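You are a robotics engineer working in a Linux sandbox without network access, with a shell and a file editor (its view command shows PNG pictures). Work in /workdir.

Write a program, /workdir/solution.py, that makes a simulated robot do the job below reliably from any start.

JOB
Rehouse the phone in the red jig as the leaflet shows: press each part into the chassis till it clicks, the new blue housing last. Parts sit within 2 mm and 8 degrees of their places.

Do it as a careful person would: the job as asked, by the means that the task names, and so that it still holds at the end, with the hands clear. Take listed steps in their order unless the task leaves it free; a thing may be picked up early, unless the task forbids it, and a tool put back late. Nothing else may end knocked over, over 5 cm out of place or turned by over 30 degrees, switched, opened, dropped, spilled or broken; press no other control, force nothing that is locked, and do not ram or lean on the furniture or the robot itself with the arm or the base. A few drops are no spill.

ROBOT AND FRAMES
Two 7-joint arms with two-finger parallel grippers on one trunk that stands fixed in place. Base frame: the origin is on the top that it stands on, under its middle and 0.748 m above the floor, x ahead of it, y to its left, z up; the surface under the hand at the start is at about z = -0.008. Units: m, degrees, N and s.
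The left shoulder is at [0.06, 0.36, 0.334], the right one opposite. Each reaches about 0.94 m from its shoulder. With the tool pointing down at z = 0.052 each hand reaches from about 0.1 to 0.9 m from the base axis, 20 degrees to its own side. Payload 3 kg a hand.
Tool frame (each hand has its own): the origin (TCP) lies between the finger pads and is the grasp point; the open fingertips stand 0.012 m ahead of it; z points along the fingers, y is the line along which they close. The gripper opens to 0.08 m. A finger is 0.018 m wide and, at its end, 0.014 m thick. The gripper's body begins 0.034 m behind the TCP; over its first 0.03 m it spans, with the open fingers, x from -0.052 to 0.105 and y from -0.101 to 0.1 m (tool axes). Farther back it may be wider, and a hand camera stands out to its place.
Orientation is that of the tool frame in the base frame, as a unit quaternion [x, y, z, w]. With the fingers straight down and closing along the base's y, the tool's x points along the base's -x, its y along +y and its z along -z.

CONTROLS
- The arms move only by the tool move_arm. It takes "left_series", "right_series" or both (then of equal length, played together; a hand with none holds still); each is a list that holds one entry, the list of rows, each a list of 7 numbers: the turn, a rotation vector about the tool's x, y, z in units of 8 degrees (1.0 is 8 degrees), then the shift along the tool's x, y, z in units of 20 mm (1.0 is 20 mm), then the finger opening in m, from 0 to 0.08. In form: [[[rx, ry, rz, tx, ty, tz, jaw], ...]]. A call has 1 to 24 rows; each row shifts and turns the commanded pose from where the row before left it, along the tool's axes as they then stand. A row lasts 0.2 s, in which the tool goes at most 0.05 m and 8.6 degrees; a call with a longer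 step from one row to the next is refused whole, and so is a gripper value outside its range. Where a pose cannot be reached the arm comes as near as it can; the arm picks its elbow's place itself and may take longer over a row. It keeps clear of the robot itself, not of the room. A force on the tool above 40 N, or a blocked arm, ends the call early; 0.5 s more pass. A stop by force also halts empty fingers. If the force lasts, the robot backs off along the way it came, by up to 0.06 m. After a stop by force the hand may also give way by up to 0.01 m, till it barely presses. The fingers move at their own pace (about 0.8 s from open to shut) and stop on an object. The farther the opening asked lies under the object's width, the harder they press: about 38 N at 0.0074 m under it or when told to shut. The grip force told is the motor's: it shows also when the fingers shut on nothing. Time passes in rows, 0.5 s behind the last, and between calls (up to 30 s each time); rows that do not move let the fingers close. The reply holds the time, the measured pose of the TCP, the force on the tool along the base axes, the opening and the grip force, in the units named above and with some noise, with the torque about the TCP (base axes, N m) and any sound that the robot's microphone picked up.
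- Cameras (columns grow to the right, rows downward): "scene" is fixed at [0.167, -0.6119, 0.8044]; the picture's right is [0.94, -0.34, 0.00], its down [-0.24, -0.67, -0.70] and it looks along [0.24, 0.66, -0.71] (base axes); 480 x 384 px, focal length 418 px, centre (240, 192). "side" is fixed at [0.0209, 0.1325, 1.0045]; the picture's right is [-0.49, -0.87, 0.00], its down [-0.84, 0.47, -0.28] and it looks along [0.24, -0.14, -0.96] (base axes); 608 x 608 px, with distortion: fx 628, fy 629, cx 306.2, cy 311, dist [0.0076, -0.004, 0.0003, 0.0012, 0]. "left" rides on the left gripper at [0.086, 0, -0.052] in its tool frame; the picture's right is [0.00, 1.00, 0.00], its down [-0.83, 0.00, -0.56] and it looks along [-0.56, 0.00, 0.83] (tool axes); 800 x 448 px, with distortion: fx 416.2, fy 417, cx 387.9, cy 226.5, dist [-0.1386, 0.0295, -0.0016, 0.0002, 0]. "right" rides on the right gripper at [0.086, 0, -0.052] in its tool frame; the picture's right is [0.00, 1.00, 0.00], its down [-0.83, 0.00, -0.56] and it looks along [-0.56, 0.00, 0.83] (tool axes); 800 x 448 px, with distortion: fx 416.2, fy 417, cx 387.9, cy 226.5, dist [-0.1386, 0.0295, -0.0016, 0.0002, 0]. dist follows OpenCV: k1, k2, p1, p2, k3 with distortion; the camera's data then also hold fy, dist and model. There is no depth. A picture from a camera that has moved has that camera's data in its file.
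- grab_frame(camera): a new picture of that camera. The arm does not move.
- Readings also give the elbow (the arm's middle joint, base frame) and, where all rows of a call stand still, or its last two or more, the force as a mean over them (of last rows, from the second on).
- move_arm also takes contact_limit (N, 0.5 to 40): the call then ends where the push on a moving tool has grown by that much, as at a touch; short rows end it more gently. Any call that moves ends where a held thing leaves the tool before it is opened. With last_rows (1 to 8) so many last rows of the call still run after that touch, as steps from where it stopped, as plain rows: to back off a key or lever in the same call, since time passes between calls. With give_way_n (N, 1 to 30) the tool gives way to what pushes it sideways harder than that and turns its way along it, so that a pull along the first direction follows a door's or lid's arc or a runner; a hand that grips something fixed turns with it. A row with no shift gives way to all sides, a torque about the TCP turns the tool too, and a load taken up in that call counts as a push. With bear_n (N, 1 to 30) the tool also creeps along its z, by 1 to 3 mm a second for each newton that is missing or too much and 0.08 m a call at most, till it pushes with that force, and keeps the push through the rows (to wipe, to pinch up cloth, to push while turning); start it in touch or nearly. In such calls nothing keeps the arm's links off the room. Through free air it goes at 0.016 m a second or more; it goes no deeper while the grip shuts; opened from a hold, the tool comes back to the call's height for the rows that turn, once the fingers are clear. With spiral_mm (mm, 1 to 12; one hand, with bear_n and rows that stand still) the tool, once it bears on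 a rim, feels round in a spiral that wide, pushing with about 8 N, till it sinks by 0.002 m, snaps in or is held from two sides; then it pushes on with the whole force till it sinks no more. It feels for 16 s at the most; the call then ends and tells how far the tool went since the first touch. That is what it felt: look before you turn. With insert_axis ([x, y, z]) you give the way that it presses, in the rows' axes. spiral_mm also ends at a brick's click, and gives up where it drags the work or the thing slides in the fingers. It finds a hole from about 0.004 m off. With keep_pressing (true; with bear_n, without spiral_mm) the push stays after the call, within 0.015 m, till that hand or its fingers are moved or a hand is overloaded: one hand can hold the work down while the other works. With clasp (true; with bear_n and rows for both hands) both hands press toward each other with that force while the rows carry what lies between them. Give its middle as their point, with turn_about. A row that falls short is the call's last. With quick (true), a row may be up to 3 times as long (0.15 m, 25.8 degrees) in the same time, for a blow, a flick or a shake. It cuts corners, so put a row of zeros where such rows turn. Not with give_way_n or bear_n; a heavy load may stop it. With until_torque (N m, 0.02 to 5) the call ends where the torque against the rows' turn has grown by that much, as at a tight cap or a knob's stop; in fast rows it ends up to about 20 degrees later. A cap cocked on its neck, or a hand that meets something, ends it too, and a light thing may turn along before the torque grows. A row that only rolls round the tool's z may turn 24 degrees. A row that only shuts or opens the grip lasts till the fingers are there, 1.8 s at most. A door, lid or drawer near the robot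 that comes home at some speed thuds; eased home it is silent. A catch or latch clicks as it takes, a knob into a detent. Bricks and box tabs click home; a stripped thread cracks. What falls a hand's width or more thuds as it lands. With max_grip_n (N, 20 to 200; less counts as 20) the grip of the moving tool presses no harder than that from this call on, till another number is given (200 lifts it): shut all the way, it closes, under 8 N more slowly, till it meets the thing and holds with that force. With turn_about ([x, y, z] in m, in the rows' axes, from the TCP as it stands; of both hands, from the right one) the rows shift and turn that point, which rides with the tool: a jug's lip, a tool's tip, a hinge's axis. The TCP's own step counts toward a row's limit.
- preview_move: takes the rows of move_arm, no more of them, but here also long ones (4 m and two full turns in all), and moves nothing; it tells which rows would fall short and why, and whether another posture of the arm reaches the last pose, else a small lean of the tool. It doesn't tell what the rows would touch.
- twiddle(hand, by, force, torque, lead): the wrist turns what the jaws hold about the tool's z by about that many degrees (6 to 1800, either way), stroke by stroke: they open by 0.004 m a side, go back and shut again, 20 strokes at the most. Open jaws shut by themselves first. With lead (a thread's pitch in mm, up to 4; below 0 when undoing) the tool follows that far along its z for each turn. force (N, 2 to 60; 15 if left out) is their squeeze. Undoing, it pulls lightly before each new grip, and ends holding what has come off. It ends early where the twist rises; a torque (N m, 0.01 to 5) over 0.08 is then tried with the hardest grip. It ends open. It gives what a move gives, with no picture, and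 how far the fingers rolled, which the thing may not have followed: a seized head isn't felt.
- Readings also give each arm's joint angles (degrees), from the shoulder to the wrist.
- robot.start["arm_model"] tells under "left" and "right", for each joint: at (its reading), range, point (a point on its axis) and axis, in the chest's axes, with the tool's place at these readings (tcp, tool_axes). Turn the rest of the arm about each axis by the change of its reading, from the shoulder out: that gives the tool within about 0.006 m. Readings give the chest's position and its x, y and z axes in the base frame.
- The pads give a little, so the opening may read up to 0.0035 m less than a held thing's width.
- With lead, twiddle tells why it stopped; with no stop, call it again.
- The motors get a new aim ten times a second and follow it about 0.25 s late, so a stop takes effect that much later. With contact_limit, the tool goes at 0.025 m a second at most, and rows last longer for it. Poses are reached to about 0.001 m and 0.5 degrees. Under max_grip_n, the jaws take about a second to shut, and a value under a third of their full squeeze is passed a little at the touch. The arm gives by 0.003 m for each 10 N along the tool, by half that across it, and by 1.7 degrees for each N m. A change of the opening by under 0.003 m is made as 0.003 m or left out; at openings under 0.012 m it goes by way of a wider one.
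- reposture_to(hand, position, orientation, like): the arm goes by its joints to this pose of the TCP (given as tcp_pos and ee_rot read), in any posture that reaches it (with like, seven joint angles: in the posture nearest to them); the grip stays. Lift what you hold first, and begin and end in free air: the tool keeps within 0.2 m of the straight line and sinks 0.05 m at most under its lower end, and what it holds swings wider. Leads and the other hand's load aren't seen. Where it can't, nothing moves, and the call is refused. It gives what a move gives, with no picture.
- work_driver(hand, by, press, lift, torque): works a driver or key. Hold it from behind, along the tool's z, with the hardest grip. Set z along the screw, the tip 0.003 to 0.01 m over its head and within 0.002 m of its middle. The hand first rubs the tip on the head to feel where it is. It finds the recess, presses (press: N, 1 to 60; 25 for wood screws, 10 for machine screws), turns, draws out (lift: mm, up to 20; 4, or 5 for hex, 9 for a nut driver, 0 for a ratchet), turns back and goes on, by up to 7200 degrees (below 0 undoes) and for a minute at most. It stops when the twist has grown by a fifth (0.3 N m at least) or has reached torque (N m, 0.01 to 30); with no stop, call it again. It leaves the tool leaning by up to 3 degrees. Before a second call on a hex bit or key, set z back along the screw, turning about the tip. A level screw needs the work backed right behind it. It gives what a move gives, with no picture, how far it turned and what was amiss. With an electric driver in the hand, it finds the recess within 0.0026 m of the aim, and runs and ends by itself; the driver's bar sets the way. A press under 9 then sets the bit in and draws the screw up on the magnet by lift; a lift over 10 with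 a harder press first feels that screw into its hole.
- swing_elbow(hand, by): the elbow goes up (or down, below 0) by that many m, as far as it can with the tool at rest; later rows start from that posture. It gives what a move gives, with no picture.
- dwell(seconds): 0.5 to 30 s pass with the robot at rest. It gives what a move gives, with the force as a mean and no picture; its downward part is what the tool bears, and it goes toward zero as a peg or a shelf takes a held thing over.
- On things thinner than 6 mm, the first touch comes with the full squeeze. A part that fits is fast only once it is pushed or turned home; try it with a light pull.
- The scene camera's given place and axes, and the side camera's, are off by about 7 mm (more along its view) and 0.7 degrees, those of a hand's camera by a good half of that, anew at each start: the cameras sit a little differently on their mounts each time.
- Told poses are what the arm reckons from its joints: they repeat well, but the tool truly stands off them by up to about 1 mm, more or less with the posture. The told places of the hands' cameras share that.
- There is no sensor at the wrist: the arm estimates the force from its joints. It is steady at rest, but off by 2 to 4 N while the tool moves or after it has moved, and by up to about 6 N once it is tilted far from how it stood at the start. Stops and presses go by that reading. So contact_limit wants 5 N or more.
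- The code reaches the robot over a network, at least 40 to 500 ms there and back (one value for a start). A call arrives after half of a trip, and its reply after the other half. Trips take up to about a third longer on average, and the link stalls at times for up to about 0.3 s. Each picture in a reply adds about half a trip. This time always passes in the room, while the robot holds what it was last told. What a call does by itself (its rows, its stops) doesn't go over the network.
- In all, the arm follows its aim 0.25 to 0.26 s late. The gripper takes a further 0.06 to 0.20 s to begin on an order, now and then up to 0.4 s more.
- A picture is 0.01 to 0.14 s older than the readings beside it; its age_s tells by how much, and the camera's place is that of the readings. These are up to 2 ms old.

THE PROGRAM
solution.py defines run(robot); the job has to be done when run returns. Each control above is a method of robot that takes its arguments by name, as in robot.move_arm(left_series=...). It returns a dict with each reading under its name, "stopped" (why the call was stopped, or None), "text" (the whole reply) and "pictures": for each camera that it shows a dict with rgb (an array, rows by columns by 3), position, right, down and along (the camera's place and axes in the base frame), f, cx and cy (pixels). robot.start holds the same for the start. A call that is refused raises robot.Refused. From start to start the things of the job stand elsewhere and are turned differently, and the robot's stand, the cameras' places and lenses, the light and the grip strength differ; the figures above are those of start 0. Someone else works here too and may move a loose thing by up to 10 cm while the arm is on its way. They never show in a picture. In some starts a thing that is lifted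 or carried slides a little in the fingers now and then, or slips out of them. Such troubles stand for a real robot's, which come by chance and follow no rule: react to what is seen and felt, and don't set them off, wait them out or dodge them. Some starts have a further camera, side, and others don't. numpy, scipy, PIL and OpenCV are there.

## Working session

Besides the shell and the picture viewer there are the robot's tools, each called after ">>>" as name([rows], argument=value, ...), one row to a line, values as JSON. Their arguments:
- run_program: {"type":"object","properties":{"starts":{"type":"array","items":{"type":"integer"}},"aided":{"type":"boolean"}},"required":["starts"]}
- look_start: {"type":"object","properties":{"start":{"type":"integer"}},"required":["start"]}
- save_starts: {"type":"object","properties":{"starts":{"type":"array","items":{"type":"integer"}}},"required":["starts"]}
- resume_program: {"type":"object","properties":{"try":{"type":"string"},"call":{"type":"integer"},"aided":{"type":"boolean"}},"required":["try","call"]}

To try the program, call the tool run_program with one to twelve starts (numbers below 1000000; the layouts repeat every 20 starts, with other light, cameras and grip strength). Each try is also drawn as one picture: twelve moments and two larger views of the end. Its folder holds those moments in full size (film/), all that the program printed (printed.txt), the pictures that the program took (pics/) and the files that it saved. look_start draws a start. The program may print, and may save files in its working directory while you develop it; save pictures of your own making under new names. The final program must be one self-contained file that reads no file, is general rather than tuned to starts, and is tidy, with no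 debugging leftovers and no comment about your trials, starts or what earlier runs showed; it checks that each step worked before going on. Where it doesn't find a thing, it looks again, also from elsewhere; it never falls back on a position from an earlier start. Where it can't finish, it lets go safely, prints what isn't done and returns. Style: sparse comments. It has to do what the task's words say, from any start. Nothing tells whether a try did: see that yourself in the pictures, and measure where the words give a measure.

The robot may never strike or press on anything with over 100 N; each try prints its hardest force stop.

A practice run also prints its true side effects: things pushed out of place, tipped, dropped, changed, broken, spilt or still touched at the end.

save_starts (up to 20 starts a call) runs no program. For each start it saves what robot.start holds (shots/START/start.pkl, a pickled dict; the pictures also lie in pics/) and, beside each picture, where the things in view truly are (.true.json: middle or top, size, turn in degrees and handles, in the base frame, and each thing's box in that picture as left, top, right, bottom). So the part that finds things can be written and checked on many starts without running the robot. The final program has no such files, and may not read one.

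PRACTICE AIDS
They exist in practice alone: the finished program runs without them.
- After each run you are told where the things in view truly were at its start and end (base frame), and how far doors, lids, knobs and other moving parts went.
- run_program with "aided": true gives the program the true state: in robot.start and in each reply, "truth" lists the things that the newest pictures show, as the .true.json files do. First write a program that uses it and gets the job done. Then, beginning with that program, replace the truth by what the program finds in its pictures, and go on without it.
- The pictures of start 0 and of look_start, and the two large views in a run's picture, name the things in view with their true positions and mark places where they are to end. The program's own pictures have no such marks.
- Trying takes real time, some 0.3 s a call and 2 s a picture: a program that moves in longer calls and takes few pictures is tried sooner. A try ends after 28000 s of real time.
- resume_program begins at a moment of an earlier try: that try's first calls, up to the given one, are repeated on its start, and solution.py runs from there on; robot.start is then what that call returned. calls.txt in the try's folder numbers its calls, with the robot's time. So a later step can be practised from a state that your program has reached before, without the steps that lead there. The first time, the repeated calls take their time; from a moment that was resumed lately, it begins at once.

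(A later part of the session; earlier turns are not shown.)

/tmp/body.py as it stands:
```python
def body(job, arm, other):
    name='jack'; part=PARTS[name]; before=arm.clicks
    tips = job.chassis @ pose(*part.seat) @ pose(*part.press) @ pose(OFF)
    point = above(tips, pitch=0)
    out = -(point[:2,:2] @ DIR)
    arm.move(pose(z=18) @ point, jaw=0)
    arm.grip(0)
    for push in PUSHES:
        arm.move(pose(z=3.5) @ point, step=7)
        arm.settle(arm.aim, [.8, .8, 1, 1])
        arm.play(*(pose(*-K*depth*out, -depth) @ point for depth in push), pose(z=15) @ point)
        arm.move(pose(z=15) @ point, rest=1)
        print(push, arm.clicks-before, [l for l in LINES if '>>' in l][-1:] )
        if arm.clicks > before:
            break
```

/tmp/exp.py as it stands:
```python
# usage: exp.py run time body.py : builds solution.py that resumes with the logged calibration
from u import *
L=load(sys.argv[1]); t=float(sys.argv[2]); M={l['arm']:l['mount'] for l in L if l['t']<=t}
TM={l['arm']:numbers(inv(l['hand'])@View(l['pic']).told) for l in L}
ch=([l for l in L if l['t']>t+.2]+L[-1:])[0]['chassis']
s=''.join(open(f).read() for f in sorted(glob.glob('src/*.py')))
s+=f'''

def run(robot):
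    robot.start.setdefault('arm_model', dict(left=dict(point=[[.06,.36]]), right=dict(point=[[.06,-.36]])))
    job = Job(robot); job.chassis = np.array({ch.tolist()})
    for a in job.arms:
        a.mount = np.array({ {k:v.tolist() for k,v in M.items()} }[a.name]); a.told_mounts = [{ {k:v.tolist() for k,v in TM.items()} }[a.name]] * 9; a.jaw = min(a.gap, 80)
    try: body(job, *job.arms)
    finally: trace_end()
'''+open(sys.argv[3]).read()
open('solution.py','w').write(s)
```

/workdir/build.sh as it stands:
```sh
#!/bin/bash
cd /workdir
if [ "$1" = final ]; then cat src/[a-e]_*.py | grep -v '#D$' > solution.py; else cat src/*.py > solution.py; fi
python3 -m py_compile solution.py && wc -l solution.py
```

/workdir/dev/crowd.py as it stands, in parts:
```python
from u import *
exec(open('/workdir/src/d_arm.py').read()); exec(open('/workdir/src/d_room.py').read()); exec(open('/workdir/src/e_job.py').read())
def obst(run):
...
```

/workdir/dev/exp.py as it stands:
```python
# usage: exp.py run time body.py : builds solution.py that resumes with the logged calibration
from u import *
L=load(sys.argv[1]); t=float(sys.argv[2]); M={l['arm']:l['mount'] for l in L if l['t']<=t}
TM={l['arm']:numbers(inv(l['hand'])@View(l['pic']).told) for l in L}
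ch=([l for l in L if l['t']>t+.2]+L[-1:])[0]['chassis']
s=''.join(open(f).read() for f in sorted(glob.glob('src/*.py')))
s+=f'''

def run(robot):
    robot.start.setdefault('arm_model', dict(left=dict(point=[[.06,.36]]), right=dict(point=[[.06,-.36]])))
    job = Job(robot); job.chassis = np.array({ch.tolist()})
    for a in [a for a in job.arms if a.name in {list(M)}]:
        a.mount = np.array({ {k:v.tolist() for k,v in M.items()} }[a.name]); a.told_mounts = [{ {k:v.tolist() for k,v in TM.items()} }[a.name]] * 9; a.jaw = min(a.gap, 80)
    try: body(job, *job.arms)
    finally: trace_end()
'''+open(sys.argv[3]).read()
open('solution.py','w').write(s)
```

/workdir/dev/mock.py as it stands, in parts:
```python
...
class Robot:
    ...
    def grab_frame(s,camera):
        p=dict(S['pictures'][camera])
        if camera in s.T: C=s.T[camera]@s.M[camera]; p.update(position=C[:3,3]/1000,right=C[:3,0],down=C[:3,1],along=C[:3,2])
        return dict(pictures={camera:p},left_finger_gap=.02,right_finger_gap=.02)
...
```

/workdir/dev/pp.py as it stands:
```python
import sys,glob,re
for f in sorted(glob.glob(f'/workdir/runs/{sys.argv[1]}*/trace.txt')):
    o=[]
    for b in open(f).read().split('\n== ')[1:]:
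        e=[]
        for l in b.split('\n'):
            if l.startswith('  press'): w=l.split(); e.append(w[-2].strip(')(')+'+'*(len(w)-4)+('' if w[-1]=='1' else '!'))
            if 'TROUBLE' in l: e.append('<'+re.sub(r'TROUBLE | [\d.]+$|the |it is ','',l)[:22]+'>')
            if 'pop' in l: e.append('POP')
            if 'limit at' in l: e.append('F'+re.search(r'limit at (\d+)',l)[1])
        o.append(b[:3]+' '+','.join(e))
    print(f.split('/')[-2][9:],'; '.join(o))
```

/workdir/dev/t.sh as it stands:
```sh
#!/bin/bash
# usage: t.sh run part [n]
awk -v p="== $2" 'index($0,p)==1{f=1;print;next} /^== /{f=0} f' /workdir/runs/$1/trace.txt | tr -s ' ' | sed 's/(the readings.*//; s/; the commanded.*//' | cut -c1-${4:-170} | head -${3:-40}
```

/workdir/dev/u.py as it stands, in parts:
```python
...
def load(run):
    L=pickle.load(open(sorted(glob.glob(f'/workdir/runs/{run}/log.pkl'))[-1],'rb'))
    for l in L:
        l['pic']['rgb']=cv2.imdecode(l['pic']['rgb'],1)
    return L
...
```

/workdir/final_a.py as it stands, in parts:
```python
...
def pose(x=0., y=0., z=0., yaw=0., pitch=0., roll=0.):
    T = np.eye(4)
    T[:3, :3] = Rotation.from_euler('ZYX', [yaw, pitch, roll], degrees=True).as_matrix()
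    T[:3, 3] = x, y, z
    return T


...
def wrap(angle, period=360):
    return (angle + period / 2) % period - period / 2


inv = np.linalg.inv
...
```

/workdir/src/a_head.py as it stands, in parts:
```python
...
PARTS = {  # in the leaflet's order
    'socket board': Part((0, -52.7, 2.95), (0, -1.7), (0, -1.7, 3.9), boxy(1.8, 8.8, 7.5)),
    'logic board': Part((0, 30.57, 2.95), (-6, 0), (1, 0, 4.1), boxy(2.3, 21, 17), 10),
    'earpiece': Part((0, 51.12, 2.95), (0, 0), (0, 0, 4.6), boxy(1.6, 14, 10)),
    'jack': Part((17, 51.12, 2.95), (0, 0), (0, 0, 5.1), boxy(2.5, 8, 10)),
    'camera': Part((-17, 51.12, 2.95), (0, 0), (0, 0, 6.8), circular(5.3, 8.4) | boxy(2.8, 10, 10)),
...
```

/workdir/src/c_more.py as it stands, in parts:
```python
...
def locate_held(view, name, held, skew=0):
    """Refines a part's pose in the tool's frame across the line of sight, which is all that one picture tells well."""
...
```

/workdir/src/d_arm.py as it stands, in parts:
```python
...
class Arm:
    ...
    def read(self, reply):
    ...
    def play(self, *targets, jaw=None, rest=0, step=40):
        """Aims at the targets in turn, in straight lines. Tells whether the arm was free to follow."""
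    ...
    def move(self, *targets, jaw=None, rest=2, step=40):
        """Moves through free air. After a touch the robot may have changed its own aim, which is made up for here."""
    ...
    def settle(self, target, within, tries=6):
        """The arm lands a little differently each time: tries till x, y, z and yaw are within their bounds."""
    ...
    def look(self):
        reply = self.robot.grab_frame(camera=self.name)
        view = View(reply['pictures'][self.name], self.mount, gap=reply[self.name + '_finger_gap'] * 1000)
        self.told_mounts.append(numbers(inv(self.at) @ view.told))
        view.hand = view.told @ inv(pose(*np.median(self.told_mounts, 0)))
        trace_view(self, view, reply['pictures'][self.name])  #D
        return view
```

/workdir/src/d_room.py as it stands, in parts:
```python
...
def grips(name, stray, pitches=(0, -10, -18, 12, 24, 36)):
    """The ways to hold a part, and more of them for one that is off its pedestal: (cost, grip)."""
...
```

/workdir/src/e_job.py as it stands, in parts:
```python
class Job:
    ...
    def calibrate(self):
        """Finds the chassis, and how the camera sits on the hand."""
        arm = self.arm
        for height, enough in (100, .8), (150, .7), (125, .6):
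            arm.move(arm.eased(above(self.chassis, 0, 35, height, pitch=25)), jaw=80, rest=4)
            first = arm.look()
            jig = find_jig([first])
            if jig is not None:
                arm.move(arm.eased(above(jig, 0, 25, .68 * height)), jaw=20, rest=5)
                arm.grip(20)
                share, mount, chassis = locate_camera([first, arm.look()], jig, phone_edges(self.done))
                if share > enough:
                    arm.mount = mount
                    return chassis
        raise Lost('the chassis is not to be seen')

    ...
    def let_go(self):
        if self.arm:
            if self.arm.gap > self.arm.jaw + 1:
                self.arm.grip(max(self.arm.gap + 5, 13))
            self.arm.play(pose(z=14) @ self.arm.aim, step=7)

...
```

>>> run_program(starts=[208,220,200,241,263,286])

```text
start 208: the program crashed; ended at 15 s after 7 calls; force stops 0; side effects: none; picture: runs/060_start208/film.png
truly, at the start (base frame, m): blue logic board middle [0.307, -0.077, 0.012], turned -100.0 degrees; green socket board middle [0.252, 0.233, 0.012], turned -99.0 degrees; square camera middle [0.365, 0.237, 0.013], turned -101.0 degrees; gold earpiece middle [0.355, 0.187, 0.012], turned -103.0 degrees; white headphone jack middle [0.345, 0.138, 0.012], turned -98.0 degrees; round vibration motor middle [0.311, 0.247, 0.012], turned -100.0 degrees; long loudspeaker middle [0.301, 0.198, 0.012], turned -102.0 degrees; orange link strip middle [0.263, 0.15, 0.012], turned -104.0 degrees; black board shield middle [0.247, -0.069, 0.012], turned -95.0 degrees; small phone battery middle [0.179, -0.061, 0.012], turned -97.0 degrees; new blue housing middle [0.227, -0.162, 0.014], turned -99.0 degrees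; blue charging board middle [0.398, 0.349, 0.039], turned -91.0 degrees; phone leaflet middle [0.519, -0.059, 0.129], turned -89.0 degrees; white sleeve middle [0.432, 0.484, 0.027], turned -91.0 degrees; silver torch lens middle [0.34, 0.352, 0.014], turned -91.0 degrees; peg holder middle [0.33, 0.352, 0.005], turned -91.0 degrees
truly, at the end (base frame, m): blue logic board middle [0.307, -0.077, 0.012], turned -100.0 degrees; green socket board middle [0.252, 0.233, 0.012], turned -99.0 degrees; square camera middle [0.365, 0.237, 0.013], turned -101.0 degrees; gold earpiece middle [0.355, 0.187, 0.012], turned -103.0 degrees; white headphone jack middle [0.345, 0.138, 0.012], turned -98.0 degrees; round vibration motor middle [0.311, 0.247, 0.012], turned -100.0 degrees; long loudspeaker middle [0.301, 0.198, 0.012], turned -102.0 degrees; orange link strip middle [0.263, 0.15, 0.012], turned -104.0 degrees; black board shield middle [0.247, -0.069, 0.012], turned -95.0 degrees; small phone battery middle [0.179, -0.061, 0.012], turned -97.0 degrees; new blue housing middle [0.227, -0.162, 0.014], turned -99.0 degrees; stripped phone chassis middle [0.312, 0.042, 0.009], turned -91.0 degrees; phone leaflet middle [0.519, -0.059, 0.129], turned -89.0 degrees; small parts mat middle [0.301, 0.198, 0.003], turned -101.0 degrees; large parts mat middle [0.233, -0.116, 0.007], turned -97.0 degrees; blue port bung middle [0.3, 0.329, 0.014], turned -91.0 degrees
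Traceback (most recent call last):
  File "solution.py", line 1099, in run
    job.work()
    ~~~~~~~~^^
  File "solution.py", line 1084, in work
    self.find_chassis()
    ~~~~~~~~~~~~~~~~~^^
  File "solution.py", line 754, in find_chassis
    self.call(self.arms[0])
    ~~~~~~~~~^^^^^^^^^^^^^^
  File "solution.py", line 725, in call
    self.chassis = self.chassis_for[arm] if arm in self.chassis_for else self.calibrate()
                                                                         ~~~~~~~~~~~~~~^^
  File "solution.py", line 733, in calibrate
    first = arm.look()
  File "solution.py", line 621, in look
    view = View(reply['pictures'][self.name], self.mount, gap=reply[self.name + '_finger_gap'] * 1000)
                                                              ~~~~~^^^^^^^^^^^^^^^^^^^^^^^^^^^
KeyError: 'left_finger_gap'

start 220: the program crashed; ended at 15 s after 7 calls; force stops 0; side effects: none; picture: runs/060_start220/film.png
truly, at the start (base frame, m): blue logic board middle [0.3, -0.16, 0.014], turned -104.0 degrees; green socket board middle [0.242, 0.191, 0.014], turned -85.0 degrees; square camera middle [0.351, 0.222, 0.015], turned -87.0 degrees; gold earpiece middle [0.353, 0.172, 0.014], turned -89.0 degrees; white headphone jack middle [0.356, 0.122, 0.014], turned -84.0 degrees; round vibration motor middle [0.296, 0.219, 0.014], turned -86.0 degrees; long loudspeaker middle [0.299, 0.169, 0.014], turned -88.0 degrees; orange link strip middle [0.273, 0.113, 0.014], turned -90.0 degrees; black board shield middle [0.241, -0.149, 0.014], turned -99.0 degrees; small phone battery middle [0.174, -0.136, 0.015], turned -101.0 degrees; new blue housing middle [0.216, -0.24, 0.016], turned -103.0 degrees; phone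 leaflet middle [0.529, 0.156, 0.131], turned -80.0 degrees; blue charging board middle [0.339, 0.316, 0.041], turned -84.0 degrees; stripped phone chassis middle [0.287, 0.001, 0.011], turned -84.0 degrees; silver torch lens middle [0.281, 0.312, 0.016], turned -84.0 degrees; large parts mat middle [0.225, -0.195, 0.009], turned -101.0 degrees
truly, at the end (base frame, m): blue logic board middle [0.3, -0.16, 0.014], turned -104.0 degrees; green socket board middle [0.242, 0.191, 0.014], turned -85.0 degrees; square camera middle [0.351, 0.222, 0.015], turned -87.0 degrees; gold earpiece middle [0.353, 0.172, 0.014], turned -89.0 degrees; white headphone jack middle [0.356, 0.122, 0.014], turned -84.0 degrees; round vibration motor middle [0.296, 0.219, 0.014], turned -86.0 degrees; long loudspeaker middle [0.299, 0.169, 0.014], turned -88.0 degrees; orange link strip middle [0.273, 0.113, 0.014], turned -90.0 degrees; black board shield middle [0.241, -0.149, 0.014], turned -99.0 degrees; small phone battery middle [0.174, -0.136, 0.015], turned -101.0 degrees; new blue housing middle [0.216, -0.24, 0.016], turned -103.0 degrees; stripped phone chassis middle [0.287, 0.001, 0.011], turned -84.0 degrees; small parts mat middle [0.299, 0.169, 0.005], turned -87.0 degrees; phone leaflet middle [0.529, 0.156, 0.131], turned -80.0 degrees; large parts mat middle [0.225, -0.195, 0.009], turned -101.0 degrees; blue port bung middle [0.243, 0.285, 0.016], turned -84.0 degrees
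Traceback (most recent call last):
  File "solution.py", line 1099, in run
    job.work()
    ~~~~~~~~^^
  File "solution.py", line 1084, in work
    self.find_chassis()
    ~~~~~~~~~~~~~~~~~^^
  File "solution.py", line 754, in find_chassis
    self.call(self.arms[0])
    ~~~~~~~~~^^^^^^^^^^^^^^
  File "solution.py", line 725, in call
    self.chassis = self.chassis_for[arm] if arm in self.chassis_for else self.calibrate()
                                                                         ~~~~~~~~~~~~~~^^
  File "solution.py", line 733, in calibrate
    first = arm.look()
  File "solution.py", line 621, in look
    view = View(reply['pictures'][self.name], self.mount, gap=reply[self.name + '_finger_gap'] * 1000)
                                                              ~~~~~^^^^^^^^^^^^^^^^^^^^^^^^^^^
KeyError: 'left_finger_gap'

start 200: the program crashed; ended at 16 s after 8 calls; force stops 0; side effects: none; picture: runs/060_start200/film.png
truly, at the start (base frame, m): blue logic board middle [0.3, -0.16, 0.015], turned -104.0 degrees; green socket board middle [0.242, 0.191, 0.015], turned -85.0 degrees; square camera middle [0.351, 0.222, 0.016], turned -87.0 degrees; gold earpiece middle [0.353, 0.172, 0.015], turned -89.0 degrees; white headphone jack middle [0.356, 0.122, 0.015], turned -84.0 degrees; round vibration motor middle [0.296, 0.219, 0.015], turned -86.0 degrees; long loudspeaker middle [0.299, 0.169, 0.015], turned -88.0 degrees; orange link strip middle [0.273, 0.113, 0.015], turned -90.0 degrees; black board shield middle [0.241, -0.149, 0.015], turned -99.0 degrees; small phone battery middle [0.174, -0.136, 0.015], turned -101.0 degrees; new blue housing middle [0.216, -0.24, 0.017], turned -103.0 degrees; phone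 leaflet middle [0.529, 0.156, 0.132], turned -80.0 degrees; blue charging board middle [0.339, 0.316, 0.042], turned -84.0 degrees; white sleeve middle [0.357, 0.455, 0.03], turned -84.0 degrees
truly, at the end (base frame, m): blue logic board middle [0.3, -0.16, 0.015], turned -104.0 degrees; green socket board middle [0.242, 0.191, 0.015], turned -85.0 degrees; square camera middle [0.351, 0.222, 0.016], turned -87.0 degrees; gold earpiece middle [0.353, 0.172, 0.015], turned -89.0 degrees; white headphone jack middle [0.356, 0.122, 0.015], turned -84.0 degrees; round vibration motor middle [0.296, 0.219, 0.015], turned -86.0 degrees; long loudspeaker middle [0.299, 0.169, 0.015], turned -88.0 degrees; orange link strip middle [0.273, 0.113, 0.015], turned -90.0 degrees; black board shield middle [0.241, -0.149, 0.015], turned -99.0 degrees; small phone battery middle [0.174, -0.136, 0.015], turned -101.0 degrees; new blue housing middle [0.216, -0.24, 0.017], turned -103.0 degrees; stripped phone chassis middle [0.287, 0.001, 0.012], turned -84.0 degrees; small parts mat middle [0.299, 0.169, 0.006], turned -87.0 degrees; phone leaflet middle [0.529, 0.156, 0.132], turned -80.0 degrees; large parts mat middle [0.225, -0.195, 0.01], turned -101.0 degrees; blue port bung middle [0.243, 0.285, 0.017], turned -84.0 degrees
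Traceback (most recent call last):
  File "solution.py", line 1099, in run
    job.work()
    ~~~~~~~~^^
  File "solution.py", line 1084, in work
    self.find_chassis()
    ~~~~~~~~~~~~~~~~~^^
  File "solution.py", line 754, in find_chassis
    self.call(self.arms[0])
    ~~~~~~~~~^^^^^^^^^^^^^^
  File "solution.py", line 725, in call
    self.chassis = self.chassis_for[arm] if arm in self.chassis_for else self.calibrate()
                                                                         ~~~~~~~~~~~~~~^^
  File "solution.py", line 733, in calibrate
    first = arm.look()
  File "solution.py", line 621, in look
    view = View(reply['pictures'][self.name], self.mount, gap=reply[self.name + '_finger_gap'] * 1000)
                                                              ~~~~~^^^^^^^^^^^^^^^^^^^^^^^^^^^
KeyError: 'left_finger_gap'

start 241: the program crashed; ended at 15 s after 7 calls; force stops 0; side effects: none; picture: runs/060_start241/film.png
truly, at the start (base frame, m): blue logic board middle [0.287, -0.114, 0.01], turned -66.0 degrees; green socket board middle [0.304, 0.208, 0.01], turned -99.0 degrees; square camera middle [0.417, 0.211, 0.012], turned -101.0 degrees; gold earpiece middle [0.407, 0.162, 0.01], turned -103.0 degrees; white headphone jack middle [0.397, 0.113, 0.011], turned -98.0 degrees; round vibration motor middle [0.363, 0.222, 0.01], turned -100.0 degrees; long loudspeaker middle [0.353, 0.173, 0.011], turned -102.0 degrees; orange link strip middle [0.315, 0.125, 0.01], turned -104.0 degrees; black board shield middle [0.233, -0.14, 0.011], turned -61.0 degrees; small phone battery middle [0.172, -0.171, 0.011], turned -63.0 degrees; new blue housing middle [0.268, -0.228, 0.012], turned -65.0 degrees; blue charging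 board middle [0.349, 0.328, 0.037], turned -85.0 degrees; phone leaflet middle [0.592, 0.02, 0.128], turned -86.0 degrees; white sleeve middle [0.369, 0.466, 0.025], turned -85.0 degrees; power bank leaflet middle [0.521, 0.651, 0.128], turned -85.0 degrees
truly, at the end (base frame, m): blue logic board middle [0.287, -0.114, 0.01], turned -66.0 degrees; green socket board middle [0.304, 0.208, 0.01], turned -99.0 degrees; square camera middle [0.417, 0.211, 0.012], turned -101.0 degrees; gold earpiece middle [0.407, 0.162, 0.01], turned -103.0 degrees; white headphone jack middle [0.397, 0.113, 0.011], turned -98.0 degrees; round vibration motor middle [0.363, 0.222, 0.01], turned -100.0 degrees; long loudspeaker middle [0.353, 0.173, 0.011], turned -102.0 degrees; orange link strip middle [0.315, 0.125, 0.01], turned -104.0 degrees; black board shield middle [0.233, -0.14, 0.011], turned -61.0 degrees; small phone battery middle [0.172, -0.171, 0.011], turned -63.0 degrees; new blue housing middle [0.268, -0.228, 0.012], turned -65.0 degrees; stripped phone chassis middle [0.295, 0.013, 0.008], turned -85.0 degrees; small parts mat middle [0.353, 0.173, 0.002], turned -101.0 degrees; large parts mat middle [0.248, -0.187, 0.005], turned -63.0 degrees; phone leaflet middle [0.592, 0.02, 0.128], turned -86.0 degrees; blue port bung middle [0.254, 0.298, 0.013], turned -85.0 degrees
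Traceback (most recent call last):
  File "solution.py", line 1099, in run
    job.work()
    ~~~~~~~~^^
  File "solution.py", line 1084, in work
    self.find_chassis()
    ~~~~~~~~~~~~~~~~~^^
  File "solution.py", line 754, in find_chassis
    self.call(self.arms[0])
    ~~~~~~~~~^^^^^^^^^^^^^^
  File "solution.py", line 725, in call
    self.chassis = self.chassis_for[arm] if arm in self.chassis_for else self.calibrate()
                                                                         ~~~~~~~~~~~~~~^^
  File "solution.py", line 733, in calibrate
    first = arm.look()
  File "solution.py", line 621, in look
    view = View(reply['pictures'][self.name], self.mount, gap=reply[self.name + '_finger_gap'] * 1000)
                                                              ~~~~~^^^^^^^^^^^^^^^^^^^^^^^^^^^
KeyError: 'left_finger_gap'

start 263: the program crashed; ended at 16 s after 8 calls; force stops 0; side effects: none; picture: runs/060_start263/film.png
truly, at the start (base frame, m): blue logic board middle [0.311, -0.123, 0.007], turned -63.0 degrees; green socket board middle [0.18, 0.178, 0.007], turned -96.0 degrees; square camera middle [0.292, 0.187, 0.008], turned -98.0 degrees; gold earpiece middle [0.285, 0.138, 0.007], turned -100.0 degrees; white headphone jack middle [0.278, 0.088, 0.007], turned -95.0 degrees; round vibration motor middle [0.238, 0.195, 0.007], turned -97.0 degrees; long loudspeaker middle [0.231, 0.146, 0.007], turned -99.0 degrees; orange link strip middle [0.195, 0.096, 0.007], turned -101.0 degrees; black board shield middle [0.259, -0.152, 0.007], turned -58.0 degrees; small phone battery middle [0.199, -0.186, 0.008], turned -60.0 degrees; new blue housing middle [0.299, -0.238, 0.009], turned -62.0 degrees; phone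 leaflet middle [0.561, -0.005, 0.124], turned -81.0 degrees; blue charging board middle [0.356, 0.302, 0.034], turned -89.0 degrees; large parts mat middle [0.276, -0.198, 0.002], turned -60.0 degrees; white sleeve middle [0.386, 0.438, 0.022], turned -89.0 degrees; power bank leaflet middle [0.551, 0.612, 0.124], turned -89.0 degrees
truly, at the end (base frame, m): blue logic board middle [0.311, -0.123, 0.007], turned -63.0 degrees; green socket board middle [0.18, 0.178, 0.007], turned -96.0 degrees; square camera middle [0.292, 0.187, 0.008], turned -98.0 degrees; gold earpiece middle [0.285, 0.138, 0.007], turned -100.0 degrees; white headphone jack middle [0.278, 0.088, 0.007], turned -95.0 degrees; round vibration motor middle [0.238, 0.195, 0.007], turned -97.0 degrees; long loudspeaker middle [0.231, 0.146, 0.007], turned -99.0 degrees; orange link strip middle [0.195, 0.096, 0.007], turned -101.0 degrees; black board shield middle [0.259, -0.152, 0.007], turned -58.0 degrees; small phone battery middle [0.199, -0.186, 0.008], turned -60.0 degrees; new blue housing middle [0.299, -0.238, 0.009], turned -62.0 degrees; stripped phone chassis middle [0.279, -0.008, 0.004], turned -89.0 degrees; small parts mat middle [0.231, 0.146, -0.002], turned -98.0 degrees; large parts mat middle [0.276, -0.198, 0.002], turned -60.0 degrees; phone leaflet middle [0.561, -0.005, 0.124], turned -81.0 degrees; blue port bung middle [0.259, 0.279, 0.009], turned -89.0 degrees
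Traceback (most recent call last):
  File "solution.py", line 1099, in run
    job.work()
    ~~~~~~~~^^
  File "solution.py", line 1084, in work
    self.find_chassis()
    ~~~~~~~~~~~~~~~~~^^
  File "solution.py", line 754, in find_chassis
    self.call(self.arms[0])
    ~~~~~~~~~^^^^^^^^^^^^^^
  File "solution.py", line 725, in call
    self.chassis = self.chassis_for[arm] if arm in self.chassis_for else self.calibrate()
                                                                         ~~~~~~~~~~~~~~^^
  File "solution.py", line 733, in calibrate
    first = arm.look()
  File "solution.py", line 621, in look
    view = View(reply['pictures'][self.name], self.mount, gap=reply[self.name + '_finger_gap'] * 1000)
                                                              ~~~~~^^^^^^^^^^^^^^^^^^^^^^^^^^^
KeyError: 'right_finger_gap'

start 286: the program crashed; ended at 13 s after 7 calls; force stops 0; side effects: none; picture: runs/060_start286/film.png
truly, at the start (base frame, m): blue logic board middle [0.294, -0.215, 0.007], turned -96.0 degrees; green socket board middle [0.234, 0.116, 0.007], turned -89.0 degrees; square camera middle [0.344, 0.139, 0.008], turned -91.0 degrees; gold earpiece middle [0.343, 0.089, 0.007], turned -93.0 degrees; white headphone jack middle [0.342, 0.039, 0.007], turned -88.0 degrees; round vibration motor middle [0.289, 0.14, 0.007], turned -90.0 degrees; long loudspeaker middle [0.288, 0.09, 0.007], turned -92.0 degrees; orange link strip middle [0.259, 0.036, 0.007], turned -94.0 degrees; black board shield middle [0.234, -0.212, 0.007], turned -91.0 degrees; small phone battery middle [0.165, -0.207, 0.008], turned -93.0 degrees; new blue housing middle [0.221, -0.305, 0.009], turned -95.0 degrees; phone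 leaflet middle [0.503, -0.169, 0.124], turned -88.0 degrees; large parts mat middle [0.223, -0.259, 0.002], turned -93.0 degrees; blue charging board middle [0.34, 0.231, 0.034], turned -96.0 degrees; white sleeve middle [0.385, 0.363, 0.022], turned -96.0 degrees; stripped phone chassis middle [0.227, -0.068, 0.004], turned -96.0 degrees
truly, at the end (base frame, m): blue logic board middle [0.294, -0.215, 0.007], turned -96.0 degrees; green socket board middle [0.234, 0.116, 0.007], turned -89.0 degrees; square camera middle [0.344, 0.139, 0.008], turned -91.0 degrees; gold earpiece middle [0.343, 0.089, 0.007], turned -93.0 degrees; white headphone jack middle [0.342, 0.039, 0.007], turned -88.0 degrees; round vibration motor middle [0.289, 0.14, 0.007], turned -90.0 degrees; long loudspeaker middle [0.288, 0.09, 0.007], turned -92.0 degrees; orange link strip middle [0.259, 0.036, 0.007], turned -94.0 degrees; black board shield middle [0.234, -0.212, 0.007], turned -91.0 degrees; small phone battery middle [0.165, -0.207, 0.008], turned -93.0 degrees; new blue housing middle [0.221, -0.305, 0.009], turned -95.0 degrees; stripped phone chassis middle [0.227, -0.068, 0.004], turned -96.0 degrees; small parts mat middle [0.288, 0.09, -0.002], turned -91.0 degrees; large parts mat middle [0.223, -0.259, 0.002], turned -93.0 degrees; phone leaflet middle [0.503, -0.169, 0.124], turned -88.0 degrees; blue port bung middle [0.24, 0.219, 0.009], turned -96.0 degrees
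Traceback (most recent call last):
  File "solution.py", line 1099, in run
    job.work()
    ~~~~~~~~^^
  File "solution.py", line 1084, in work
    self.find_chassis()
    ~~~~~~~~~~~~~~~~~^^
  File "solution.py", line 754, in find_chassis
    self.call(self.arms[0])
    ~~~~~~~~~^^^^^^^^^^^^^^
  File "solution.py", line 725, in call
    self.chassis = self.chassis_for[arm] if arm in self.chassis_for else self.calibrate()
                                                                         ~~~~~~~~~~~~~~^^
  File "solution.py", line 733, in calibrate
    first = arm.look()
  File "solution.py", line 621, in look
    view = View(reply['pictures'][self.name], self.mount, gap=reply[self.name + '_finger_gap'] * 1000)
                                                              ~~~~~^^^^^^^^^^^^^^^^^^^^^^^^^^^
KeyError: 'right_finger_gap'
```

```bash
cd /workdir && python3 - <<'E'
def edit(p,*pairs):
    s=open(p).read()
    for a,b in pairs:
        assert s.count(a)==1,a
        s=s.replace(a,b)
    open(p,'w').write(s)
edit('/workdir/src/e_job.py',("jaw=20, rest=5)","jaw=30, rest=3)"))
E
cp src_old4/d_arm.py src/d_arm.py; sed -i "33s/.*/        return dict(pictures={camera:p})/" dev/mock.py; ./build.sh; python3 dev/mock.py 1 2>&1 | grep -E 'Traceback|Error'; ./build.sh
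```

```text
1127 solution.py
1127 solution.py
```

>>> run_program(starts=[208,220,200])

```text
start 208: the program ran to its end; ended at 569 s after 445 calls; force stops 2, the hardest at 40 N; side effects: none; picture: runs/061_start208/film.png
truly, at the start (base frame, m): blue logic board middle [0.307, -0.077, 0.012], turned -100.0 degrees; green socket board middle [0.252, 0.233, 0.012], turned -99.0 degrees; square camera middle [0.365, 0.237, 0.013], turned -101.0 degrees; gold earpiece middle [0.355, 0.187, 0.012], turned -103.0 degrees; white headphone jack middle [0.345, 0.138, 0.012], turned -98.0 degrees; round vibration motor middle [0.311, 0.247, 0.012], turned -100.0 degrees; long loudspeaker middle [0.301, 0.198, 0.012], turned -102.0 degrees; orange link strip middle [0.263, 0.15, 0.012], turned -104.0 degrees; black board shield middle [0.247, -0.069, 0.012], turned -95.0 degrees; small phone battery middle [0.179, -0.061, 0.012], turned -97.0 degrees; new blue housing middle [0.227, -0.162, 0.014], turned -99.0 degrees; blue charging board middle [0.398, 0.349, 0.039], turned -91.0 degrees; phone leaflet middle [0.519, -0.059, 0.129], turned -89.0 degrees; white sleeve middle [0.432, 0.484, 0.027], turned -91.0 degrees; silver torch lens middle [0.34, 0.352, 0.014], turned -91.0 degrees; peg holder middle [0.33, 0.352, 0.005], turned -91.0 degrees
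truly, at the end (base frame, m): blue logic board middle [0.342, 0.042, 0.011], turned -91.0 degrees; green socket board middle [0.259, 0.043, 0.011], turned -91.0 degrees; square camera middle [0.363, 0.059, 0.013], turned -91.0 degrees; gold earpiece middle [0.362, 0.042, 0.011], turned -91.0 degrees; white headphone jack middle [0.362, 0.025, 0.012], turned -90.0 degrees; round vibration motor middle [0.272, 0.063, 0.011], turned -89.0 degrees; long loudspeaker middle [0.271, 0.042, 0.012], turned -91.0 degrees; orange link strip middle [0.296, 0.021, 0.011], turned -91.0 degrees; black board shield middle [0.342, 0.042, 0.013], turned -91.0 degrees; small phone battery middle [0.302, 0.048, 0.012], turned -90.0 degrees; new blue housing middle [0.311, 0.042, 0.013], turned -91.0 degrees; white sleeve middle [0.432, 0.484, 0.027], turned -91.0 degrees; blue charging board middle [0.398, 0.349, 0.039], turned -91.0 degrees; black top panel middle [0.342, 0.486, 0.001], turned -91.0 degrees; blue port bung middle [0.301, 0.375, 0.014], turned -91.0 degrees; silver torch lens middle [0.34, 0.352, 0.014], turned -91.0 degrees
The phone is rehoused.

start 220: the program ran to its end; ended at 639 s after 472 calls; force stops 2, the hardest at 40 N; side effects: none; picture: runs/061_start220/film.png
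truly, at the start (base frame, m): blue logic board middle [0.3, -0.16, 0.014], turned -104.0 degrees; green socket board middle [0.242, 0.191, 0.014], turned -85.0 degrees; square camera middle [0.351, 0.222, 0.015], turned -87.0 degrees; gold earpiece middle [0.353, 0.172, 0.014], turned -89.0 degrees; white headphone jack middle [0.356, 0.122, 0.014], turned -84.0 degrees; round vibration motor middle [0.296, 0.219, 0.014], turned -86.0 degrees; long loudspeaker middle [0.299, 0.169, 0.014], turned -88.0 degrees; orange link strip middle [0.273, 0.113, 0.014], turned -90.0 degrees; black board shield middle [0.241, -0.149, 0.014], turned -99.0 degrees; small phone battery middle [0.174, -0.136, 0.015], turned -101.0 degrees; new blue housing middle [0.216, -0.24, 0.016], turned -103.0 degrees; phone leaflet middle [0.529, 0.156, 0.131], turned -80.0 degrees; blue charging board middle [0.339, 0.316, 0.041], turned -84.0 degrees; stripped phone chassis middle [0.287, 0.001, 0.011], turned -84.0 degrees; silver torch lens middle [0.281, 0.312, 0.016], turned -84.0 degrees; large parts mat middle [0.225, -0.195, 0.009], turned -101.0 degrees
truly, at the end (base frame, m): blue logic board middle [0.317, 0.005, 0.013], turned -84.0 degrees; green socket board middle [0.234, -0.004, 0.013], turned -84.0 degrees; square camera middle [0.335, 0.024, 0.015], turned -84.0 degrees; gold earpiece middle [0.337, 0.007, 0.014], turned -84.0 degrees; white headphone jack middle [0.339, -0.01, 0.014], turned -83.0 degrees; round vibration motor middle [0.245, 0.018, 0.013], turned -84.0 degrees; long loudspeaker middle [0.247, -0.003, 0.014], turned -84.0 degrees; orange link strip middle [0.274, -0.021, 0.013], turned -84.0 degrees; black board shield middle [0.317, 0.005, 0.015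], turned -84.0 degrees; small phone battery middle [0.277, 0.007, 0.014], turned -85.0 degrees; new blue housing middle [0.286, 0.002, 0.016], turned -84.0 degrees; white sleeve middle [0.357, 0.455, 0.029], turned -84.0 degrees; blue charging board middle [0.339, 0.316, 0.041], turned -84.0 degrees; power bank leaflet middle [0.508, 0.641, 0.131], turned -84.0 degrees; black top panel middle [0.267, 0.446, 0.003], turned -84.0 degrees; silver torch lens middle [0.281, 0.312, 0.016], turned -84.0 degrees
The phone is rehoused.

start 200: the program ran to its end; ended at 634 s after 448 calls; force stops 1, the hardest at 40 N; side effects: none; picture: runs/061_start200/film.png
truly, at the start (base frame, m): blue logic board middle [0.3, -0.16, 0.015], turned -104.0 degrees; green socket board middle [0.242, 0.191, 0.015], turned -85.0 degrees; square camera middle [0.351, 0.222, 0.016], turned -87.0 degrees; gold earpiece middle [0.353, 0.172, 0.015], turned -89.0 degrees; white headphone jack middle [0.356, 0.122, 0.015], turned -84.0 degrees; round vibration motor middle [0.296, 0.219, 0.015], turned -86.0 degrees; long loudspeaker middle [0.299, 0.169, 0.015], turned -88.0 degrees; orange link strip middle [0.273, 0.113, 0.015], turned -90.0 degrees; black board shield middle [0.241, -0.149, 0.015], turned -99.0 degrees; small phone battery middle [0.174, -0.136, 0.015], turned -101.0 degrees; new blue housing middle [0.216, -0.24, 0.017], turned -103.0 degrees; phone leaflet middle [0.529, 0.156, 0.132], turned -80.0 degrees; blue charging board middle [0.339, 0.316, 0.042], turned -84.0 degrees; white sleeve middle [0.357, 0.455, 0.03], turned -84.0 degrees
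truly, at the end (base frame, m): blue logic board middle [0.317, 0.005, 0.014], turned -84.0 degrees; green socket board middle [0.234, -0.003, 0.014], turned -84.0 degrees; square camera middle [0.336, 0.024, 0.016], turned -85.0 degrees; gold earpiece middle [0.337, 0.007, 0.014], turned -84.0 degrees; white headphone jack middle [0.339, -0.01, 0.015], turned -83.0 degrees; round vibration motor middle [0.245, 0.018, 0.014], turned -74.0 degrees; long loudspeaker middle [0.247, -0.002, 0.015], turned -84.0 degrees; orange link strip middle [0.274, -0.021, 0.014], turned -84.0 degrees; black board shield middle [0.317, 0.005, 0.016], turned -84.0 degrees; small phone battery middle [0.277, 0.007, 0.015], turned -84.0 degrees; new blue housing middle [0.287, 0.002, 0.016], turned -84.0 degrees; white sleeve middle [0.357, 0.455, 0.03], turned -84.0 degrees; blue charging board middle [0.339, 0.316, 0.042], turned -84.0 degrees; power bank leaflet middle [0.508, 0.641, 0.132], turned -84.0 degrees; black top panel middle [0.267, 0.446, 0.004], turned -84.0 degrees; silver torch lens middle [0.281, 0.312, 0.017], turned -84.0 degrees
The phone is rehoused.
```

```bash
cd /workdir && python3 dev/pp.py 061; grep -h '^calib' runs/061_*/trace.txt | tr -s ' '; dev/t.sh 061_start200 camera 8 100
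```

```text
200 soc 6; log F40,9.5+++; ear 6; jac 6; cam 4; mot 4; lou 4; lin 4; bat 4; shi 8+; hou 8+
208 soc 4; log F40,8+; ear 4; jac 6; cam 4; mot 6; lou 4; lin F40,4; bat 4; shi 8+; hou 8+
220 soc 6; log 8; ear 6; jac 8; cam 4; mot 6; lou 4; lin 4; bat F40,6; shi F40,9.5+++; hou 8+
calib [ 0.59 2.54 -7.17 -0.3 0.53 0.38] [286.82 1.96 8.92 -83.97] [1. 1. 1. 1. 0.99 1. ]
calib [ 2.46 1.69 -4.18 -0.1 0.23 0.27] [286.35 1.25 9.21 -84.13] [1. 1. 1. 1. 0.99 0.99]
calib [-1.69 -3.31 3.7 -0.22 0.12 0.13] [311.78 41.55 5.98 -90.74] [1. 1. 1. 0.88 1. 0.97]
calib [-1.35 -0.22 3.36 0.29 -0.12 -0.07] [312.13 41.67 5.62 -90.69] [1. 1. 0.54 1. 0.99 0.99]
calib [ 2.7 -1.88 0.19 0.11 -0.26 0.09] [287.13 1.28 8.17 -84.14] [1. 1. 1. 1. 1. 0.97]
calib [ 6. -5.07 16.01 0.2 0.48 0.37] [286.51 1.5 8.27 -84.27] [0.88 0.86 0.81 0.83 1. 0.96]
== camera 277.5
 late (array([ 0.1 , 0.24, -0.12]), array([-1.36, 0.45, -0.9 ])) [-0.6 0.4 -1.3]
 RESYNC (array([ 0.1 , 0.24, -0.12]), array([-1.36, 0.45, -0.8 ])) [-0.6 0.5 -1.3]
 choose right -30 pitch 0 [0. 0. 5.3] 2.4 crowd 0.0 0.0 after 0 []
 late (array([ 0.13, -0.34, -0.01]), array([2.46, 0.47, 1.4 ])) [ 0.9 -0.4 0.5]
 RESYNC (array([ 0.13, -0.34, -0.01]), array([2.28, 0.35, 1.3 ])) [ 1. -0.3 0.5]
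 chassis [ 0.14 -0.11 0.03 0.3 ] 0.98
 view 0.81 [ 2.92 0.6 -0. -0.28] 0.96
```

```bash
cd /workdir && dev/t.sh 061_start200 motor 20 100; python3 - <<'E'
import pickle
L=pickle.load(open('/workdir/runs/061_start200/log.pkl','rb')); G=[l.split()[0] for l in open('/workdir/runs/061_start200/calls.txt') if 'grab' in l]
print([(g,l['tag'],l['t']) for g,l in zip(G,L) if l['name']=='motor'])
E
cat > solution.py <<'E'
def run(robot):
    print([(t['centre'], t['yaw'], t.get('tilt')) for t in robot.start['truth'] if 'motor' in t['name']])
E
```

```text
== motor 336.7
 choose right 0 pitch 0 [0. 0. 1.6] 0.0 crowd 0.0 0.0 after 0 []
 chassis [ 0.08 -0.18 0.01 -0.2 ] 0.92
 view 0.85 [ 4.35 1.39 -0. 0. ] 1.0
 sight [295.79 218.69 12.88 -86.72] 0.92 z over jig 3.53
 settle 0 [-0.05 0.14 0.02 -0.07 -0.24 -0.22]
 grip gap 8.0 [ 1.1 -0.5 0.8] [ 0.01 -0.19 0.18]
 held [ 0.25 0.17 0.22 -0. ] 0.44
 settle 0 [ 0.01 0.28 0.1 0.21 0.1 -0.23]
 down [ 0.45 -0.03 2.3 0.21 -0.11 -0.01] [ 1.5 1.6 -0.2]
 chassis [-0.26 -0.14 -0.05 0.08] 0.92
 inspect [ 0.08 0.36 0. -0. ] 0.96
 settle 0 [ 0.29 0.15 -0.3 -0.05 -0.01 -0.11]
 >> 373.7 ['heard: snap'] [ 0. 0.6 -0.5]
 press (0, 4) 1
[('229', 'follow', 340.8), ('232', 'sight', 345.6), ('234', 'sight', 347.9), ('242', 'carry', 359.8), ('248', 'follow', 367.2)]
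```

>>> resume_program(try="061_start200", call=242, aided=true)

```text
start 200: the program ran to its end; ended at 360 s after 0 calls; force stops 1, the hardest at 40 N; side effects: rh motor is still touched; picture: runs/062_start200/film.png
truly, at the start (base frame, m): blue logic board middle [0.3, -0.16, 0.015], turned -104.0 degrees; green socket board middle [0.242, 0.191, 0.015], turned -85.0 degrees; square camera middle [0.351, 0.222, 0.016], turned -87.0 degrees; gold earpiece middle [0.353, 0.172, 0.015], turned -89.0 degrees; white headphone jack middle [0.356, 0.122, 0.015], turned -84.0 degrees; round vibration motor middle [0.296, 0.219, 0.015], turned -86.0 degrees; long loudspeaker middle [0.299, 0.169, 0.015], turned -88.0 degrees; orange link strip middle [0.273, 0.113, 0.015], turned -90.0 degrees; black board shield middle [0.241, -0.149, 0.015], turned -99.0 degrees; small phone battery middle [0.174, -0.136, 0.015], turned -101.0 degrees; new blue housing middle [0.216, -0.24, 0.017], turned -103.0 degrees; phone leaflet middle [0.529, 0.156, 0.132], turned -80.0 degrees; blue charging board middle [0.339, 0.316, 0.042], turned -84.0 degrees; white sleeve middle [0.357, 0.455, 0.03], turned -84.0 degrees
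truly, at the end (base frame, m): blue logic board middle [0.317, 0.004, 0.014], turned -84.0 degrees; green socket board middle [0.234, -0.004, 0.014], turned -84.0 degrees; square camera middle [0.335, 0.023, 0.016], turned -85.0 degrees; gold earpiece middle [0.337, 0.006, 0.014], turned -84.0 degrees; white headphone jack middle [0.339, -0.011, 0.015], turned -83.0 degrees; round vibration motor middle [0.244, 0.017, 0.026], turned -83.0 degrees; long loudspeaker middle [0.298, 0.169, 0.015], turned -88.0 degrees; orange link strip middle [0.273, 0.113, 0.015], turned -90.0 degrees; black board shield middle [0.241, -0.149, 0.015], turned -99.0 degrees; small phone battery middle [0.174, -0.136, 0.015], turned -101.0 degrees; new blue housing middle [0.216, -0.24, 0.017], turned -103.0 degrees; stripped phone chassis middle [0.286, 0.001, 0.012], turned -84.0 degrees; small parts mat middle [0.299, 0.169, 0.006], turned -87.0 degrees; large parts mat middle [0.225, -0.195, 0.01], turned -101.0 degrees; red button middle [0.199, 0.281, 0.017], turned -84.0 degrees; blue port bung middle [0.243, 0.285, 0.017], turned -84.0 degrees
[([0.244, 0.017, 0.026], -83.0, 4)]
```

>>> resume_program(try="061_start200", call=248, aided=true)

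```text
start 200: the program ran to its end; ended at 368 s after 0 calls; force stops 0; side effects: none; picture: runs/063_start200/film.png
truly, at the start (base frame, m): blue logic board middle [0.3, -0.16, 0.015], turned -104.0 degrees; green socket board middle [0.242, 0.191, 0.015], turned -85.0 degrees; square camera middle [0.351, 0.222, 0.016], turned -87.0 degrees; gold earpiece middle [0.353, 0.172, 0.015], turned -89.0 degrees; white headphone jack middle [0.356, 0.122, 0.015], turned -84.0 degrees; round vibration motor middle [0.296, 0.219, 0.015], turned -86.0 degrees; long loudspeaker middle [0.299, 0.169, 0.015], turned -88.0 degrees; orange link strip middle [0.273, 0.113, 0.015], turned -90.0 degrees; black board shield middle [0.241, -0.149, 0.015], turned -99.0 degrees; small phone battery middle [0.174, -0.136, 0.015], turned -101.0 degrees; new blue housing middle [0.216, -0.24, 0.017], turned -103.0 degrees; phone leaflet middle [0.529, 0.156, 0.132], turned -80.0 degrees; blue charging board middle [0.339, 0.316, 0.042], turned -84.0 degrees; white sleeve middle [0.357, 0.455, 0.03], turned -84.0 degrees
truly, at the end (base frame, m): blue logic board middle [0.317, 0.004, 0.014], turned -84.0 degrees; green socket board middle [0.234, -0.004, 0.014], turned -84.0 degrees; square camera middle [0.335, 0.023, 0.016], turned -85.0 degrees; gold earpiece middle [0.337, 0.006, 0.014], turned -84.0 degrees; white headphone jack middle [0.339, -0.011, 0.015], turned -83.0 degrees; round vibration motor middle [0.245, 0.018, 0.015], turned -74.0 degrees; long loudspeaker middle [0.298, 0.169, 0.015], turned -88.0 degrees; orange link strip middle [0.273, 0.113, 0.015], turned -90.0 degrees; black board shield middle [0.241, -0.149, 0.015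], turned -99.0 degrees; small phone battery middle [0.174, -0.136, 0.015], turned -101.0 degrees; new blue housing middle [0.216, -0.24, 0.017], turned -103.0 degrees; stripped phone chassis middle [0.286, 0.001, 0.012], turned -84.0 degrees; small parts mat middle [0.299, 0.169, 0.006], turned -87.0 degrees; large parts mat middle [0.225, -0.195, 0.01], turned -101.0 degrees; phone leaflet middle [0.529, 0.156, 0.132], turned -80.0 degrees; blue port bung middle [0.243, 0.285, 0.017], turned -84.0 degrees
[([0.245, 0.018, 0.015], -74.0, 0)]
```

```bash
cd /workdir && cat > /tmp/b1.py <<'E'
def body(job, arm, other):
    name='motor'; job.arm=arm; arm.jaw=1.8; rng=np.random.default_rng(1)
    def yaw():
        return [t['yaw'] for t in job.robot.grab_frame(camera=arm.name)['truth'] if 'motor' in t['name']][0]
    grip=[g for c,g in grips(name,False,(0,)) if g.turn==0][0]
    place=job.chassis@pose(*PARTS[name].seat); R={2.2:[],1.3:[]}
    for i in range(28):
        h=(2.2,1.3)[i%2]
        _,held=locate_held(arm.look(),name,inv(grip.hand)); y0=yaw()
        seat=place@pose(*rng.uniform(-.4,.4,2))@inv(held)
        arm.move(pose(z=6) @ seat, step=5, rest=1)
        arm.settle(pose(z=6) @ seat, [.4, .4, .6, 4])
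        arm.play(pose(z=seat[2, 3] + h - arm.at[2, 3]) @ arm.aim, step=1.5)
        job.let_go(); R[h].append(int(wrap(yaw()-y0))); 
        if arm.clicks: break
        arm.play(pose(z=1.2)@place@grip.hand,step=3); arm.settle(arm.aim,[.7,.7,.25,1]); arm.grip(1.8)
        arm.move(pose(z=12)@place@grip.hand,step=4)
        if arm.gap<6: print('lost'); break
    print(R)
E
python3 dev/exp.py 061_start200 359.5 /tmp/b1.py; tail -1 solution.py
```

```text
    print(R)
```

>>> resume_program(try="061_start200", call=242, aided=true)

```text
start 200: the program ran to its end; ended at 752 s after 351 calls; force stops 1, the hardest at 40 N; side effects: rh motor is still touched; picture: runs/064_start200/film.png
truly, at the start (base frame, m): blue logic board middle [0.3, -0.16, 0.015], turned -104.0 degrees; green socket board middle [0.242, 0.191, 0.015], turned -85.0 degrees; square camera middle [0.351, 0.222, 0.016], turned -87.0 degrees; gold earpiece middle [0.353, 0.172, 0.015], turned -89.0 degrees; white headphone jack middle [0.356, 0.122, 0.015], turned -84.0 degrees; round vibration motor middle [0.296, 0.219, 0.015], turned -86.0 degrees; long loudspeaker middle [0.299, 0.169, 0.015], turned -88.0 degrees; orange link strip middle [0.273, 0.113, 0.015], turned -90.0 degrees; black board shield middle [0.241, -0.149, 0.015], turned -99.0 degrees; small phone battery middle [0.174, -0.136, 0.015], turned -101.0 degrees; new blue housing middle [0.216, -0.24, 0.017], turned -103.0 degrees; phone leaflet middle [0.529, 0.156, 0.132], turned -80.0 degrees; blue charging board middle [0.339, 0.316, 0.042], turned -84.0 degrees; white sleeve middle [0.357, 0.455, 0.03], turned -84.0 degrees
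truly, at the end (base frame, m): blue logic board middle [0.317, 0.004, 0.014], turned -84.0 degrees; green socket board middle [0.234, -0.004, 0.014], turned -84.0 degrees; square camera middle [0.335, 0.024, 0.016], turned -84.0 degrees; gold earpiece middle [0.337, 0.007, 0.014], turned -84.0 degrees; white headphone jack middle [0.339, -0.01, 0.015], turned -83.0 degrees; round vibration motor middle [0.244, 0.018, 0.025], turned -91.0 degrees; long loudspeaker middle [0.298, 0.169, 0.015], turned -88.0 degrees; orange link strip middle [0.273, 0.113, 0.015], turned -90.0 degrees; black board shield middle [0.241, -0.149, 0.015], turned -99.0 degrees; small phone battery middle [0.174, -0.136, 0.015], turned -101.0 degrees; new blue housing middle [0.216, -0.24, 0.017], turned -103.0 degrees; stripped phone chassis middle [0.286, 0.001, 0.012], turned -84.0 degrees; small parts mat middle [0.299, 0.169, 0.006], turned -87.0 degrees; large parts mat middle [0.225, -0.195, 0.01], turned -101.0 degrees; red button middle [0.199, 0.281, 0.017], turned -84.0 degrees; blue port bung middle [0.243, 0.285, 0.017], turned -84.0 degrees
{2.2: [-1, 0, 0, 0, 0, 0, 0, 0, 1, 0, 1, 0, 0, 0], 1.3: [-3, 1, 0, 0, 0, 0, 0, 0, 0, 0, 0, 0, -1, 0]}
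```

```bash
cd /workdir && ./build.sh final; awk 'length>130{print FNR": "length}' solution.py; grep -n -E 'trace|#D|\.reply|\.why|truth|open\(' solution.py; cp solution.py final_b.py
```

```text
1074 solution.py
```

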